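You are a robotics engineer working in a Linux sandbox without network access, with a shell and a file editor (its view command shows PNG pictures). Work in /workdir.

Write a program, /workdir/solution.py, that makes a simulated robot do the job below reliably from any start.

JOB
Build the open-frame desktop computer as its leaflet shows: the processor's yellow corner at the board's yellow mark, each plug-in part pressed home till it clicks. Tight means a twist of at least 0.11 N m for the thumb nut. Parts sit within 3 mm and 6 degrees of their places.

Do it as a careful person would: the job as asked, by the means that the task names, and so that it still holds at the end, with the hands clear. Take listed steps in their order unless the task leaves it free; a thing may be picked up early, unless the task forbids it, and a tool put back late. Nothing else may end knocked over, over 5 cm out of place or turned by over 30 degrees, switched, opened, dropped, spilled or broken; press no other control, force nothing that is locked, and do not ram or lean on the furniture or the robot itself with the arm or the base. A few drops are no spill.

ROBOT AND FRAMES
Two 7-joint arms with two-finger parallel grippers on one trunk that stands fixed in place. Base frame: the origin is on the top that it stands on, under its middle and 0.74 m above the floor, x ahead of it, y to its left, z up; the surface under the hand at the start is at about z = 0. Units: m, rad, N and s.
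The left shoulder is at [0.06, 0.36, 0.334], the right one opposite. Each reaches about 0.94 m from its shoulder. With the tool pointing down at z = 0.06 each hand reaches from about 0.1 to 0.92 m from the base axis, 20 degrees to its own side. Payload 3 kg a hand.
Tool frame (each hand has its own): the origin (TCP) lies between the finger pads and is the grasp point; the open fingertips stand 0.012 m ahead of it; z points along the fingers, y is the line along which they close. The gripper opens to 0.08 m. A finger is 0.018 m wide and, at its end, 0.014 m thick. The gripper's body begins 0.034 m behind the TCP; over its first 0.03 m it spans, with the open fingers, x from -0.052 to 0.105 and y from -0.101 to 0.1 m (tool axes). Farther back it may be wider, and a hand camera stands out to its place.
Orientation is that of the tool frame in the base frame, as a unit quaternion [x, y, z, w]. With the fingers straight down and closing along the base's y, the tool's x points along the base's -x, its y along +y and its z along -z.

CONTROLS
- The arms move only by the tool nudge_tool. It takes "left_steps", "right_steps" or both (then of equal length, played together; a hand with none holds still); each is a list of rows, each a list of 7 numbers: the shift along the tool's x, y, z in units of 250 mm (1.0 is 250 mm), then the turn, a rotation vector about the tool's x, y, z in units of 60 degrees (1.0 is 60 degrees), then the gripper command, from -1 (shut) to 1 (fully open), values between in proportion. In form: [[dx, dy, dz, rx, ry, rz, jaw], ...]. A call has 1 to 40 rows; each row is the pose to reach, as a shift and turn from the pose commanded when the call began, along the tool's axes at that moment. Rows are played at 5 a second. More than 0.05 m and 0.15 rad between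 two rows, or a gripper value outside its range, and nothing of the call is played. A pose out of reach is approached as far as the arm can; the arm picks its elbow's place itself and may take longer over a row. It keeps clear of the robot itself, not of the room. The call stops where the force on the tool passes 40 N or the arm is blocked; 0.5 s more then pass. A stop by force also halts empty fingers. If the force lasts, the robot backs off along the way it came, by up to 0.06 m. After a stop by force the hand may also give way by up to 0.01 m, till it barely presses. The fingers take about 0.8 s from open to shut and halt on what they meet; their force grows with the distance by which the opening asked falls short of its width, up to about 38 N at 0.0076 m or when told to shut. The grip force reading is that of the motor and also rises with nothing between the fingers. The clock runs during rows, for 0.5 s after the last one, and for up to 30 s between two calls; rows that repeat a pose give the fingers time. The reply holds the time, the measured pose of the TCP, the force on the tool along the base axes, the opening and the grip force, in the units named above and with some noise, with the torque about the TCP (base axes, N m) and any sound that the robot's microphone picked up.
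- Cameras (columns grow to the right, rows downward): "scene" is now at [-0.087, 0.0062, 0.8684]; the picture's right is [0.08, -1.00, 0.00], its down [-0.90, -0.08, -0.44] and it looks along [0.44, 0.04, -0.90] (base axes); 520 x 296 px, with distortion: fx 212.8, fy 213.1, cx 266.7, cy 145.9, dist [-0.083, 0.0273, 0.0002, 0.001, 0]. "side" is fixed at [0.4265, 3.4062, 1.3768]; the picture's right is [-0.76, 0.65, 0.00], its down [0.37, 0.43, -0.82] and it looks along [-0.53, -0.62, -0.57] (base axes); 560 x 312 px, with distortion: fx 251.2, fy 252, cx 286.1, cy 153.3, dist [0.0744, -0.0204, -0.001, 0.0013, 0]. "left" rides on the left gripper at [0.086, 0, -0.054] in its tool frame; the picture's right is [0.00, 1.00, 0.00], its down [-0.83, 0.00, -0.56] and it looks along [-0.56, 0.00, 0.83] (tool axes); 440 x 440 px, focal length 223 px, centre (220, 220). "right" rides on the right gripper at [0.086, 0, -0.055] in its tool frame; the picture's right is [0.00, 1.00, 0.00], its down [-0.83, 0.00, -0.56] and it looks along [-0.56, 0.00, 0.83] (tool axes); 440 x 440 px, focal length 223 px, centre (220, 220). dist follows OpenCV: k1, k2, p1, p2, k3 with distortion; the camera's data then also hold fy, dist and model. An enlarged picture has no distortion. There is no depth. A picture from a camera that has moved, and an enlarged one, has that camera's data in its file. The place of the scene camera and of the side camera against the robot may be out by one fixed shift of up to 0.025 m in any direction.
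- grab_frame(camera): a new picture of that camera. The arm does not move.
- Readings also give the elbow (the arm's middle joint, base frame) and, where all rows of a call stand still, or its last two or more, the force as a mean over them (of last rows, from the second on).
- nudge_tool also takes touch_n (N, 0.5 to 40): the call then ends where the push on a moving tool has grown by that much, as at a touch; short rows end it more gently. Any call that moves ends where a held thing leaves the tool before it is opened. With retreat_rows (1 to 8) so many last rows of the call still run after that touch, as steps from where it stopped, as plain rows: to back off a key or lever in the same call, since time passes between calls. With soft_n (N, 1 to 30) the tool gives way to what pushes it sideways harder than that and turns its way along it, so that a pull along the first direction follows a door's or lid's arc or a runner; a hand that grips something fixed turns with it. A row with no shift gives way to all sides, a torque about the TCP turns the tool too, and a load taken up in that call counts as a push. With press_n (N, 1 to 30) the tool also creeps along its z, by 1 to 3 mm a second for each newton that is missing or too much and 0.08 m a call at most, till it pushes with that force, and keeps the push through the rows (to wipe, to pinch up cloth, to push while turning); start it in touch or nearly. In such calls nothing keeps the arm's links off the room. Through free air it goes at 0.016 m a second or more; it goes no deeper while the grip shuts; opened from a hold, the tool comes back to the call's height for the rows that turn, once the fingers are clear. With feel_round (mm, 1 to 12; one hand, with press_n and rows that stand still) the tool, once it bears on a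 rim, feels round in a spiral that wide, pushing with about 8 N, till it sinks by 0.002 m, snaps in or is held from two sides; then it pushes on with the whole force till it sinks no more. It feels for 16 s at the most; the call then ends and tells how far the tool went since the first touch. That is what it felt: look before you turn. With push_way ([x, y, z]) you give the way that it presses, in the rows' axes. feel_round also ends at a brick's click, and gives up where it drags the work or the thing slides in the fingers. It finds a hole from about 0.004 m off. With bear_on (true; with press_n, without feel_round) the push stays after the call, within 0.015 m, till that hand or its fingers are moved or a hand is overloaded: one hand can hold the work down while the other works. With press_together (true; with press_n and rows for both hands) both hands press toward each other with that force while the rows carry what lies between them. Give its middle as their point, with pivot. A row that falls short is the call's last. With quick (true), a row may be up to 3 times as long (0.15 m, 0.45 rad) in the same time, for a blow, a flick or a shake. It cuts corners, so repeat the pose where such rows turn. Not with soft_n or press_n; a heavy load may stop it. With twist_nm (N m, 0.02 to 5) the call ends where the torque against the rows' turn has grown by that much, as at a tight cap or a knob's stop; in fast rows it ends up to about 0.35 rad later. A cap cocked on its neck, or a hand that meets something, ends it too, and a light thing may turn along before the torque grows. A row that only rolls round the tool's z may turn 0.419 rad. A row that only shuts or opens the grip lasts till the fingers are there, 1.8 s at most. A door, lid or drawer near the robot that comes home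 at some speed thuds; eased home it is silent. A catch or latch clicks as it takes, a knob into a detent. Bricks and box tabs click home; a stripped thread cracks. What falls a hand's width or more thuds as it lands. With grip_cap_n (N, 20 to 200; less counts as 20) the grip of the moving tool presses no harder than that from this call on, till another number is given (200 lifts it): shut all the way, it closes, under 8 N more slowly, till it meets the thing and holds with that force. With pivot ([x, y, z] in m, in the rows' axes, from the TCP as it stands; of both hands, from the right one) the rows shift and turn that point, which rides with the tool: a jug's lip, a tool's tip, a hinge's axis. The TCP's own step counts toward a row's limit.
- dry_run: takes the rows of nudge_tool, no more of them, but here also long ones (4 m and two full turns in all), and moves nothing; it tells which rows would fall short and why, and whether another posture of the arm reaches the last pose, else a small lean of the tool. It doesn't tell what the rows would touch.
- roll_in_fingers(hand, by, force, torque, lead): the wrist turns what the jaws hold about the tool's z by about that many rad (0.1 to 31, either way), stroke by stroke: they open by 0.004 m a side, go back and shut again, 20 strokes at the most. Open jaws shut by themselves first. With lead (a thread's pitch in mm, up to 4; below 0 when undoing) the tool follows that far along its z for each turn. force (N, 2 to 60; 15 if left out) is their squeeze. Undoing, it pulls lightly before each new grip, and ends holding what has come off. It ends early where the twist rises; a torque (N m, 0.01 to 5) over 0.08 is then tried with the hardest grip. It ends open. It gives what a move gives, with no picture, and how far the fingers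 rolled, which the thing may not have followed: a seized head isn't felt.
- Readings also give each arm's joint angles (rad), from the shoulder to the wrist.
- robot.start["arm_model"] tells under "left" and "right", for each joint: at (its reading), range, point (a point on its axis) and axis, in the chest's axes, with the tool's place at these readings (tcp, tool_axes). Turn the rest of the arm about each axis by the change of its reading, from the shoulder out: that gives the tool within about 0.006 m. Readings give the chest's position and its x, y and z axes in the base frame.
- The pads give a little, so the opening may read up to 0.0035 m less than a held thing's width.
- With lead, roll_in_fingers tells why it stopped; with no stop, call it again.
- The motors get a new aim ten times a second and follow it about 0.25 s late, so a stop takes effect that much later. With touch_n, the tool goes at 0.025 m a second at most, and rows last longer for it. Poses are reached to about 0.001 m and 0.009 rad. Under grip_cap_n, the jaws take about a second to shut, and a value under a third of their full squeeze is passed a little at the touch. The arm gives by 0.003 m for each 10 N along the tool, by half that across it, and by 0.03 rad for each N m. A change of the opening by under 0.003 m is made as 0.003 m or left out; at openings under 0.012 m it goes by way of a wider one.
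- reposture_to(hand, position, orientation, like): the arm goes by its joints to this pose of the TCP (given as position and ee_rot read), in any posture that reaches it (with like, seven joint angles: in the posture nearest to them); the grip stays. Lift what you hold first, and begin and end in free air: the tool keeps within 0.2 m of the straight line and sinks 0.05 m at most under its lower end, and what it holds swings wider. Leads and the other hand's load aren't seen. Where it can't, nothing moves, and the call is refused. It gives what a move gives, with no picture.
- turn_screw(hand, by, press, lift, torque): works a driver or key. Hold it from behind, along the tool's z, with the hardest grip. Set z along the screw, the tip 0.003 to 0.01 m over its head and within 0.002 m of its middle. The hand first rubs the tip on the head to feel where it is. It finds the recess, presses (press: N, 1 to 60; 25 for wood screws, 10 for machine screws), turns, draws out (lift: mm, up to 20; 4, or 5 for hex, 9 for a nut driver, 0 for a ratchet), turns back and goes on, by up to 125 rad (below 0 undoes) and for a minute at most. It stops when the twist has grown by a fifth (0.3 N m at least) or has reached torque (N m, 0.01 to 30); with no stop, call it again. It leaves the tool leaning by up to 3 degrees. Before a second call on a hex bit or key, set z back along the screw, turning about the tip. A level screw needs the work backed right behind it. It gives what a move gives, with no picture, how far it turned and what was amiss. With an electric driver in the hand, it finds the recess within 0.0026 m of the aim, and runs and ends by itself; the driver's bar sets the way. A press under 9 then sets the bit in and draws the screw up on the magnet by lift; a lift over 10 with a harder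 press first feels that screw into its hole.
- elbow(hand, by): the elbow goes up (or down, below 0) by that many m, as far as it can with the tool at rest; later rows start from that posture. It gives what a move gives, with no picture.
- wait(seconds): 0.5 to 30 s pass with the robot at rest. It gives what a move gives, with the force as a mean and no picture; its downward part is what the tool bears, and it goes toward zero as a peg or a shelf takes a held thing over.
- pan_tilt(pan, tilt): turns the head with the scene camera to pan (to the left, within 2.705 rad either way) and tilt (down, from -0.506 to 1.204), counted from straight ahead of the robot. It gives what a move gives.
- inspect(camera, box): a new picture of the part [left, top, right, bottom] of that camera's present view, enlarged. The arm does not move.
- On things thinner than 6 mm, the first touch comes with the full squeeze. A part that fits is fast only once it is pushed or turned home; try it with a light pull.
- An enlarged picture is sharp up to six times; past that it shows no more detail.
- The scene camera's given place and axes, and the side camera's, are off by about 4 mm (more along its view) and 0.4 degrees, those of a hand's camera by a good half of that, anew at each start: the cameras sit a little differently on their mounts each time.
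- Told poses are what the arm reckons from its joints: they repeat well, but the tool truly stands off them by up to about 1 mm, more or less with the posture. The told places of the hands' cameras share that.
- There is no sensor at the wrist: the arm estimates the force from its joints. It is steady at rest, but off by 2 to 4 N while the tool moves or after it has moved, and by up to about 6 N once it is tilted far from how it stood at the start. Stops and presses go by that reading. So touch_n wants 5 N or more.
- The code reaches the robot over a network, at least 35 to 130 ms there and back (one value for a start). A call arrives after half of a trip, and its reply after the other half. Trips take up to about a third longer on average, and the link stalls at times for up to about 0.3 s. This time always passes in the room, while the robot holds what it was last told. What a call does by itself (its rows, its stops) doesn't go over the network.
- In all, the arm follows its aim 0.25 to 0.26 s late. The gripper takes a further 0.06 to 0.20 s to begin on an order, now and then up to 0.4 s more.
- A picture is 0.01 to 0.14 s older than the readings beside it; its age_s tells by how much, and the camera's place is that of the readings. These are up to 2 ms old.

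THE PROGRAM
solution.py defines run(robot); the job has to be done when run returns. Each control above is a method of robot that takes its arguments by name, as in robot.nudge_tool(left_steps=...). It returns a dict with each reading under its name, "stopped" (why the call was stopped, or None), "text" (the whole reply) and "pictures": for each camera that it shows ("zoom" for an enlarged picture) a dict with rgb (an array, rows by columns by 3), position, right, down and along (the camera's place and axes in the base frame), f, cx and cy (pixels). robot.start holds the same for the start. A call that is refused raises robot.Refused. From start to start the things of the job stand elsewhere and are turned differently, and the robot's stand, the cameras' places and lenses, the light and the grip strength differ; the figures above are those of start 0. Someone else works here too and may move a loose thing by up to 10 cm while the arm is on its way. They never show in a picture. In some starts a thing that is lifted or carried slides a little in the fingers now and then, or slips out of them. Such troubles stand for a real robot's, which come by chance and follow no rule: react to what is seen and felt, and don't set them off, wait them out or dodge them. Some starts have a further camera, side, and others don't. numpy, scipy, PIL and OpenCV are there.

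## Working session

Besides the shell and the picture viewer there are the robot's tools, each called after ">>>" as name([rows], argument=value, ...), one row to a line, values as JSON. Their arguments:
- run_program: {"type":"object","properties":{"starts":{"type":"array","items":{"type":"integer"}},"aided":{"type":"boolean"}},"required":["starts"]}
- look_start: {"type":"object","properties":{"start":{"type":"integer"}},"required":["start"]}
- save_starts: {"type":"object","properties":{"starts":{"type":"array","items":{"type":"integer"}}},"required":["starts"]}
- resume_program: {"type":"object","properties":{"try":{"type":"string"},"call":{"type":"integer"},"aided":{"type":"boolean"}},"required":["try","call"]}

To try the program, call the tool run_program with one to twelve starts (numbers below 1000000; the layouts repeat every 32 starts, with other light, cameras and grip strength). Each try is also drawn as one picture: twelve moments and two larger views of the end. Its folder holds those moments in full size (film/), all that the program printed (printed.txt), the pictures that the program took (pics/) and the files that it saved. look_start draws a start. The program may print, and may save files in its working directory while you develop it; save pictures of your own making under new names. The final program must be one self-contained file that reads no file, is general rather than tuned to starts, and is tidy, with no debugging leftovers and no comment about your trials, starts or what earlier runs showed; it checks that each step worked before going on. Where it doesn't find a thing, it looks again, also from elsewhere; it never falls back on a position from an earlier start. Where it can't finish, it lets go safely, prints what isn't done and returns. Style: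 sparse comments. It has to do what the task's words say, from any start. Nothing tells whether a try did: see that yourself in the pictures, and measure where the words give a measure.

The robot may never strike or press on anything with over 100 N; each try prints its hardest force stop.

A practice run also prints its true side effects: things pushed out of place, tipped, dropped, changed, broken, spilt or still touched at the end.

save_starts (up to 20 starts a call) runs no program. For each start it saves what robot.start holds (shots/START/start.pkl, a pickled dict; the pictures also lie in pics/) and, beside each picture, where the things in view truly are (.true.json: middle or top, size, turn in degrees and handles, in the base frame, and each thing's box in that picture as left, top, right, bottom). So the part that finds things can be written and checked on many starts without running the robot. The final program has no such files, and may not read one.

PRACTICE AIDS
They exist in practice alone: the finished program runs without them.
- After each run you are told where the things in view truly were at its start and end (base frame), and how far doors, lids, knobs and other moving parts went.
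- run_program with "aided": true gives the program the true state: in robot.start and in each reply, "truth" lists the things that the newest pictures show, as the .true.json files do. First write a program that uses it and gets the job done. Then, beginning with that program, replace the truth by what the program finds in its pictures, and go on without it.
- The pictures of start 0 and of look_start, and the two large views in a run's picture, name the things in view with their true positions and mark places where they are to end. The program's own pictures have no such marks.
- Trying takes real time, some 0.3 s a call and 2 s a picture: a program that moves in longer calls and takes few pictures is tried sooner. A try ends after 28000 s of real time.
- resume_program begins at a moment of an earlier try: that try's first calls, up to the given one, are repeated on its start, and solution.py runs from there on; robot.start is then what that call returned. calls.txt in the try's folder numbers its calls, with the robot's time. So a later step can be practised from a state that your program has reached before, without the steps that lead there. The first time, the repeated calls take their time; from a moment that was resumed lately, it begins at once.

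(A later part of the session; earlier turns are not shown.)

```bash
cd /workdir && ls dev && wc -l dev/*.py && cat mk.py
```

```text
arm1.py
ck.py
dbg.py
dev.py
e1.py
e2.py
ed.py
kin0.py
lib0.py
m1.py
m2.py
m3.py
m4.py
m5.py
m6.py
off.py
p0_base.py
p1_fit.py
p2_find.py
p2_parts.py
p2_stray.py
p3_arm.py
p4_hand.py
p5_bench.py
p6_grip.py
p7_job.py
x.py
    53 dev/arm1.py
     6 dev/ck.py
    10 dev/dbg.py
    62 dev/dev.py
    23 dev/e1.py
    18 dev/e2.py
     8 dev/ed.py
    35 dev/kin0.py
    36 dev/lib0.py
    13 dev/m1.py
    12 dev/m2.py
    15 dev/m3.py
     9 dev/m4.py
    11 dev/m5.py
    31 dev/m6.py
   132 dev/off.py
    87 dev/p0_base.py
   312 dev/p1_fit.py
   168 dev/p2_find.py
   133 dev/p2_parts.py
   139 dev/p2_stray.py
   181 dev/p3_arm.py
   252 dev/p4_hand.py
   231 dev/p5_bench.py
   246 dev/p6_grip.py
   550 dev/p7_job.py
    25 dev/x.py
  2798 total
"""mk.py final | mk.py dev [main.py] [TRY LABEL]"""
import sys,glob,base64,pickle,re
parts=sorted(glob.glob('dev/p[0-9]_*.py'))
src=''.join(open(p).read() for p in parts)
if sys.argv[1]=='final':
    src=''.join(l for l in src.splitlines(True) if not l.rstrip().endswith('#dbg'))
    src=src.rstrip()+'\n'
else:
    src+='\n'+open('dev/dev.py').read()+'\nSTATE = None\n'
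    if len(sys.argv)>4:
        d=open(f'runs/{sys.argv[3]}/ck_{sys.argv[4]}.pk','rb').read()
        src+='STATE = base64.b64decode(%r)\n'%base64.b64encode(d).decode(); print('try',sys.argv[3],'call',pickle.loads(d)[0])
    src+=open('dev/'+sys.argv[2]).read()
open('solution.py','w').write(src); compile(src,'solution.py','exec')
```

```bash
cd /workdir && cat dev/p0_base.py dev/p1_fit.py
```

```text
"""Builds the open-frame desktop computer. Lengths are in mm, angles in degrees unless named otherwise."""
import contextlib
import functools
import itertools

import cv2
import numpy as np
from scipy.ndimage import median_filter, percentile_filter
from scipy.optimize import least_squares
from scipy.spatial import ConvexHull
from scipy.spatial.transform import Rotation

norm = np.linalg.norm


class Trouble(Exception):
    pass


class Lost(Exception):
    """The part at hand is not where it was thought to be."""


# ---------------------------------------------------------------- poses

def pose(x=0.0, y=0.0, z=0.0, rx=0.0, ry=0.0, rz=0.0):
    T = np.eye(4)
    T[:3, :3] = Rotation.from_euler('xyz', [rx, ry, rz], degrees=True).as_matrix()
    T[:3, 3] = x, y, z
    return T


def twist(v):
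    T = np.eye(4)
    T[:3, :3] = Rotation.from_rotvec(v[3:], degrees=True).as_matrix()
    T[:3, 3] = v[:3]
    return T


def untwist(T):
    return np.r_[T[:3, 3], Rotation.from_matrix(T[:3, :3]).as_rotvec(degrees=True)]


def inv(T):
    S = np.eye(4)
    S[:3, :3] = T[:3, :3].T
    S[:3, 3] = -T[:3, :3].T @ T[:3, 3]
    return S


def rigid(T):
    return twist(untwist(T))


def apply(T, P):
    return np.asarray(P, float) @ T[:3, :3].T + T[:3, 3]


def shifted(T, x=0.0, y=0.0, z=0.0):
    return pose(x, y, z) @ T


def yaw_of(T):
    return np.degrees(np.arctan2(T[1, 0], T[0, 0]))


def tilt_of(T):
    return np.degrees(np.arccos(np.clip(T[2, 2], -1, 1)))


def wrap(angle, period=360.0):
    return (angle + period / 2) % period - period / 2


def unit(v):
    return v / np.maximum(norm(v, axis=-1, keepdims=True), 1e-9)


def gap(A, B):
    d = untwist(inv(A) @ B)
    return norm(d[:3]), norm(d[3:])


def near(A, B, shift, turn):
    return bool((np.array(gap(A, B)) < (shift, turn)).all())


# ---------------------------------------------------------------- shapes and their fit to pictures

def features(rgb):
    c = np.log(np.asarray(rgb, np.float32) + 12)
    r, g, b = c[..., 0], c[..., 1], c[..., 2]
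    return np.stack([0.3 * r + 0.5 * g + 0.2 * b, r - g, 0.5 * (r + g) - b], -1)


# Tones as `features` gives them: brightness, red against green, yellow against blue.
PAINT = dict(
    any=None, table=(4.78, 0.02, 0.06), frame=(3.97, 0, -0.05), stripe=(4.75, 0.58, 0.68), pcb=(4.25, -0.38, 0.08),
    gold=(4.7, 0.22, 0.7), cream=(5.15, 0.03, 0.13), black=(4.0, 0, 0.02), steel=(5.0, 0.03, 0.08),
    red=(4.15, 1.3, 0.8), teal=(4.2, -1.15, -0.48), orange=(4.9, 0.62, 0.87), purple=(4.4, 0.7, -0.5),
    yellow=(5.1, 0.25, 1.15), rack=(4.75, 0.32, 0.61), white=(5.38, 0.03, 0.09), blue=(4.1, -0.35, -0.6),
    green=(4.6, -0.8, 0.25), fins=(4.8, 0.03, 0.08), mouth=None, finger=None)
PAINTS = list(PAINT)
TONES = np.array([c or (0, 0, 0) for c in PAINT.values()])
KNOWN = np.array([c is not None for c in PAINT.values()])
TELLING = KNOWN & np.array([p != 'steel' for p in PAINTS])
PALE = np.array([p in ('cream', 'white') for p in PAINTS])
HALO = 1.0  # pixels by which blur may swell or shrink an outline


class Solid:
    """A convex body. Edges blunter than `crease` degrees count only where they are its outline."""

    def __init__(self, points, paint, crease=40.0, weight=1.0):
        self.points = np.asarray(points, float)
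        self.paint, self.crease, self.weight = paint, crease, weight
        hull = ConvexHull(self.points)
        planes = hull.equations
        self.planes = planes[np.unique(planes.round(5), axis=0, return_index=True)[1]]
        self.edges = []
        for i, (corners, others) in enumerate(zip(hull.simplices, hull.neighbors)):
            for k, j in enumerate(others):
                if j > i and planes[i, :3] @ planes[j, :3] < 0.99999:
                    self.edges.append((*self.points[np.delete(corners, k)], planes[i, :3], planes[j, :3]))

    def moved(self, T):
        return Solid(apply(T, self.points), self.paint, self.crease, self.weight)


def box(x0, x1, y0, y1, z0, z1, paint, bevel=0.0, **more):
    corners = np.array(list(itertools.product((x0, x1), (y0, y1), (z0, z1))), float)
    if not bevel:
        return Solid(corners, paint, **more)
    inward = np.sign(corners.mean(0) - corners) * bevel
    return Solid(np.vstack([corners + inward * m for m in 1 - np.eye(3)]), paint, crease=80.0, **more)


def prism(outline, z0, z1, paint, **more):
    return Solid([(x, y, z) for x, y in outline for z in (z0, z1)], paint, **more)


def circle(x, y, r, n=24):
    a = np.arange(n) * 2 * np.pi / n
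    return np.c_[x + r * np.cos(a), y + r * np.sin(a)]


def lathe(x, y, profile, paint, n=24, **more):
    return Solid([(*p, z) for r, z in profile for p in circle(x, y, r, n)], paint, **more)


def disc(x, y, r, z, paint, n=24, **more):
    return prism(circle(x, y, r, n), z - 0.02, z, paint, **more)


def rounded(x0, x1, y0, y1, r):
    return np.vstack([circle(x, y, r, 16) for x in (x0 + r, x1 - r) for y in (y0 + r, y1 - r)])


class Shape:
    def __init__(self, solids, step=2.0):
        self.solids = list(solids)
        self.planes = np.vstack([s.planes for s in self.solids])
        self.first = np.cumsum([0] + [len(s.planes) for s in self.solids])
        self.paint = np.array([PAINTS.index(s.paint) for s in self.solids])
        self.middles = np.array([s.points.mean(0) for s in self.solids])
        self.radii = np.array([norm(s.points - m, axis=1).max() for s, m in zip(self.solids, self.middles)])
        self.points = np.vstack([s.points for s in self.solids])
        self.middle, self.half = (self.points.min(0) + self.points.max(0)) / 2, np.ptp(self.points, axis=0) / 2
        rows = []
        for i, s in enumerate(self.solids):
            for a, b, n1, n2 in s.edges:
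                length = norm(b - a)
                if length > 0.25 and s.weight:
                    n = max(1, round(length / step))
                    sharp = n1 @ n2 < np.cos(np.radians(s.crease))
                    share = s.weight * min(1.0, 1.5 * length / n / step)
                    rows += [np.r_[a + (b - a) * (k + 0.5) / n, (b - a) / length, n1, n2, sharp, share, i]
                             for k in range(n)]
        self.samples = np.array(rows).reshape(-1, 15)

    def distance(self, P):
        """A lower bound on each point's distance; below zero inside."""
        return np.maximum.reduceat(P @ self.planes[:, :3].T + self.planes[:, 3], self.first[:-1], axis=1).min(1)

    def cast(self, eye, rays):
        """Distance, paint and face normal of the first hit of each unit ray."""
        far = np.full(len(rays), np.inf)
        paint, normal = np.zeros(len(rays), int), np.zeros((len(rays), 3))
        to = self.middles - eye
        near = (to * to).sum(1) - (rays @ to.T) ** 2 < self.radii ** 2
        for i in np.flatnonzero(near.any(0)):
            ids = np.flatnonzero(near[:, i])
            planes = self.planes[self.first[i]:self.first[i + 1]]
            slope = rays[ids] @ planes[:, :3].T
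            t = -(planes[:, :3] @ eye + planes[:, 3]) / np.where(np.abs(slope) < 1e-9, 1e-9, slope)
            entry = np.where(slope < -1e-9, t, -np.inf)
            face, enter = entry.argmax(1), entry.max(1)
            hit = (enter < np.where(slope >= -1e-9, t, np.inf).min(1)) & (enter > 0) & (enter < far[ids])
            far[ids[hit]], paint[ids[hit]], normal[ids[hit]] = enter[hit], self.paint[i], planes[face[hit], :3]
        return far, paint, normal


class View:
    """A picture with its camera's pose T, and the (shape, pose) pairs known to stand in it."""

    def __init__(self, picture, T, others=()):
        self.rgb = np.ascontiguousarray(picture['rgb'], np.uint8)
        self.f, self.c = picture['f'], np.array([picture['cx'], picture['cy']]) - 0.5
        self.T, self.others, self.moving, self.close = T, list(others), {}, False
        self.size = np.array(self.rgb.shape[1::-1])
        self.blurred = {}

    def tones(self, blur):
        if blur not in self.blurred:
            self.blurred[blur] = features(cv2.GaussianBlur(self.rgb.astype(np.float32), (0, 0), blur))
        return self.blurred[blur]

    def project(self, P):
        Q = apply(inv(self.T), P)
        return Q[..., :2] / np.maximum(Q[..., 2:], 1.0) * self.f + self.c

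    def rays(self, uv):
        xy = (np.asarray(uv, float) - self.c) / self.f
        return unit(np.concatenate([xy, np.ones_like(xy[..., :1])], -1) @ self.T[:3, :3].T)

    def on_level(self, uv, z):
        rays = self.rays(uv)
        return self.T[:3, 3] + rays * ((z - self.T[2, 3]) / np.minimum(rays[..., 2:], -1e-3))

    def inside(self, uv, margin=2.0):
        return ((uv >= margin) & (uv <= self.size - 1 - margin)).all(-1)

    def sample(self, uv, blur=0.8):
        flat = uv.reshape(-1, 2).astype(np.float32)
        grid = np.vstack([flat, np.zeros((256 - len(flat) % 256, 2), np.float32)]).reshape(-1, 256, 2)
        out = cv2.remap(self.tones(blur), grid, None, cv2.INTER_LINEAR, borderMode=cv2.BORDER_REPLICATE)
        return out.reshape(-1, 3)[:len(flat)].reshape(*uv.shape[:-1], 3)

    def cast(self, uv, things):
        rays = self.rays(uv)
        far, paint = np.full(len(rays), np.inf), np.zeros(len(rays), int)
        normal, which = np.zeros((len(rays), 3)), np.full(len(rays), -1)
        for i, (shape, T) in enumerate(things):
            d, p, n = shape.cast(apply(inv(T), self.T[:3, 3]), rays @ T[:3, :3])
            hit = d < far
            far[hit], paint[hit], normal[hit], which[hit] = d[hit], p[hit], n[hit] @ T[:3, :3].T, i
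        return far, paint, normal, which


class Outline:
    """The edges that a shape at pose T shows in a view, with the change of tone expected across each."""

    def __init__(self, shape, T, view, ground='any', most=900):
        s = shape.samples
        sight = apply(inv(T), view.T[:3, 3]) - s[:, :3]
        a, b = (s[:, 6:9] * sight).sum(1) > 0, (s[:, 9:12] * sight).sum(1) > 0
        keep = ((a != b) | (a & b & (s[:, 12] > 0))) & view.inside(view.project(apply(T, s[:, :3])), 4)
        s = s[keep]
        if len(s) > most:
            s = s[np.random.default_rng(0).choice(len(s), most, replace=False)]
        P = apply(T, s[:, :3])
        uv = view.project(P)
        along = view.project(apply(T, s[:, :3] + s[:, 3:6])) - uv
        across = unit(along) @ np.array([[0.0, 1.0], [-1.0, 0.0]])
        far = norm(P - view.T[:3, 3], axis=1)
        aside = np.maximum(0.8, 0.15 * view.f / far)[:, None] * across
        things = [(shape, T)] + view.others
        (d1, p1, n1, w1), (d2, p2, n2, w2) = (view.cast(uv + k * aside, things) for k in (-1, 1))
        slack = 1.0 + 4 * far / view.f
        own = ((w1 == 0) & (d1 < far + 3 * slack)) | ((w2 == 0) & (d2 < far + 3 * slack))
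        seen = own & (view.cast(uv, things)[0] > far - 0.6) & (np.minimum(d1, d2) > far - 3 * slack)
        p1, p2 = (np.where(w < 0, PAINTS.index(ground), p) for p, w in ((p1, w1), (p2, w2)))
        flush = (p1 == p2) & ((n1 * n2).sum(1) > 0.9)
        keep = seen & ~flush & (norm(along, axis=1) > 0.3 * view.f / far)
        change = (TONES[p2] - TONES[p1]) * (KNOWN[p1] & KNOWN[p2])[:, None]
        change[:, 0] *= (PALE[p1] | PALE[p2]) & (np.abs(change[:, 0]) > 0.7)
        self.view, self.points, self.uv, self.across = view, s[keep, :3], uv[keep], across[keep]
        self.change = (unit(change) * (norm(change, axis=1) > 0.3)[:, None])[keep]
        self.weight = (s[:, 13] * np.where(p1 == p2, 0.35, 1.0))[keep]
        if view.close and keep.any():
            evened = self.weight / ((self.across @ self.across.T) ** 8 @ self.weight + 6) ** 0.7
            self.weight = evened * self.weight.sum() / evened.sum()
        self.scale = (view.f / far)[keep]
        self.outward = ((w1 == 0) * 1.0 - (w2 == 0))[keep]
        self.samples = s[keep]  #dbg

    def strength(self, step):
        """How well changes of tone `step` (samples, places, 3) pass for these edges."""
        size = norm(step, axis=-1)
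        agree = (step * self.change[:, None]).sum(-1) / (size + 1e-6)
        signed = self.change.any(1)[:, None]
        return size * np.where(signed, np.clip(0.45 + agree, 0, 1), 1.0)

    def profile(self, reach, stride):
        k = np.arange(-reach - 1, reach + 2) * stride
        tones = self.view.sample(self.uv[:, None] + k[:, None] * self.across[:, None], round(0.7 * stride, 1))
        return self.strength(tones[:, 2:] - tones[:, :-2])

    def slopes(self, T, axes):
        """Pixels that each edge moves across itself per mm or degree of a twist in the frame `axes`."""
        P = apply(inv(axes) @ T, self.points)
        return np.stack([((self.view.project(apply(axes @ twist(0.05 * e), P)) - self.uv) * self.across).sum(1)
                         for e in np.eye(6)], 1) / 0.05


def soft(strength):
    return strength ** 2 / (strength ** 2 + 0.12 ** 2)


def peaks(outline, reach, stride):
    r = outline.profile(reach + 1, stride)
    left, mid, right = r[:, :-2], r[:, 1:-1], r[:, 2:]
    k = np.arange(-reach, reach + 1)
    value = np.where((mid >= left) & (mid > right), mid / (mid + 0.25) * np.exp(-(k / reach) ** 2), 0)
    i, j = np.arange(len(r)), value.argmax(1)
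    a, b, c = left[i, j], mid[i, j], right[i, j]
    return (k[j] + 0.5 * (c - a) / np.maximum(2 * b - a - c, 1e-6)) * stride, soft(b) * (value[i, j] > 0)


class Fit:
    def __init__(self, T, score, count):
        self.T, self.score = T, score * count / (count + 4)


def refine(shape, T, views, free, ground='any', frame=None, reach=(1.5, 0.8, 0.5, 0.4)):
    """Least-squares fit of the edges. `free`: how far the pose may be off along the six axes of `frame`."""
    free = np.maximum(np.r_[free, HALO], 1e-4)
    local = pose(*shape.middle) if frame is None else inv(T) @ frame
    total, score, count = np.zeros(7), 0.0, 0.0
    for span in reach:
        outlines = [o for o in (Outline(shape, T, v, ground) for v in views) if len(o.uv) > 3]
        if not outlines:
            return Fit(T, 0.0, 0.0)
        axes, rows = T @ local, []
        for o in outlines:
            pixels = max(2.0, span * np.median(o.scale))
            stride = max(1.0, round(pixels / 6))
            offset, found = peaks(o, int(np.ceil(pixels / stride)), stride)
            trust = np.full(len(o.uv), min(1.0, 100 / o.weight.sum()) / (0.4 * max(1.0, span * np.median(o.scale))) ** 2)
            rows.append(np.c_[o.slopes(T, axes), o.outward, offset, found, o.weight, trust, np.full(len(o.uv), pixels)])
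        rows = np.vstack(rows)
        J, (offset, found, weight, trust, pixels) = rows[:, :7], rows[:, 7:].T
        step = np.zeros(7)
        for width in (1.0, 0.6, 0.4, 0.3, 0.3):
            w = trust * weight * found / (1 + ((offset - J @ step) / (width * pixels)) ** 2) ** 2
            step = np.linalg.solve(J.T * w @ J + np.diag(free ** -2.0), J.T * w @ offset - total / free ** 2)
        T, total[:6] = rigid(axes @ twist(step[:6]) @ inv(local)), total[:6] + step[:6]
        good = found * np.exp(-((offset - J @ step) / (0.6 * pixels)) ** 2)
        score, count = (weight * good).sum() / weight.sum(), weight.sum()
    return Fit(T, score, count)


def scan(shape, T, views, shifts, ground='any', grain=1.0, most=300):
    """Scores the shape at pose T moved by each of `shifts`; `grain` is their spacing."""
    total, count = np.zeros(len(shifts)), 8.0
    for view in views:
        o = Outline(shape, T, view, ground, most)
        if len(o.uv) < 4:
            continue
        stride = max(1.0, round(0.6 * grain * np.median(o.scale)))
        uv = view.project(apply(T, o.points)[:, None] + shifts)
        a, b = (view.sample(uv + k * stride * o.across[:, None], round(0.7 * stride, 1)) for k in (-1, 1))
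        total += o.weight @ (soft(0.6 * o.strength(b - a)) * view.inside(uv))
        count += o.weight.sum()
    return total / count


def off_colour(shape, T, views):
    """How far the hues on the shape's faces are from their paints."""
    errors = []
    for view in views:
        corners = view.project(apply(T, shape.points))
        uv = np.random.default_rng(0).uniform(corners.min(0), corners.max(0), (2500, 2))
        uv = uv[view.inside(uv)]
        _, paint, _, which = view.cast(uv, [(shape, T)] + view.others)
        for p in np.unique(paint[(which == 0) & KNOWN[paint]]):
            seen = uv[(which == 0) & (paint == p)]
            if len(seen) > 10:
                errors.append(norm(np.median(view.sample(seen), 0)[1:] - TONES[p, 1:]))
    return np.mean(errors or [1.0])


def grid(spans, grain):
    return np.array(list(itertools.product(*(np.arange(-round(s / grain), round(s / grain) + 1) * grain
                                             for s in spans))))


def search(shape, guesses, views, shifts, free, ground='any', grain=1.0, frame=None, tries=3):
    """Tries each guess at each shift and refines the best few."""
    ranked = []
    for T in guesses:
        scores = scan(shape, T, views, shifts, ground, grain)
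        ranked.append((scores.max(), shifted(T, *shifts[scores.argmax()])))
    ranked.sort(key=lambda pair: -pair[0])
    reach = tuple(r for r in (4.0, 2.5) if r < 1.6 * grain) + (1.5, 0.8, 0.5, 0.4)
    fits = [refine(shape, T, views, free, ground, frame, reach) for _, T in ranked[:tries]]
    return max(fits, key=lambda fit: fit.score)
```

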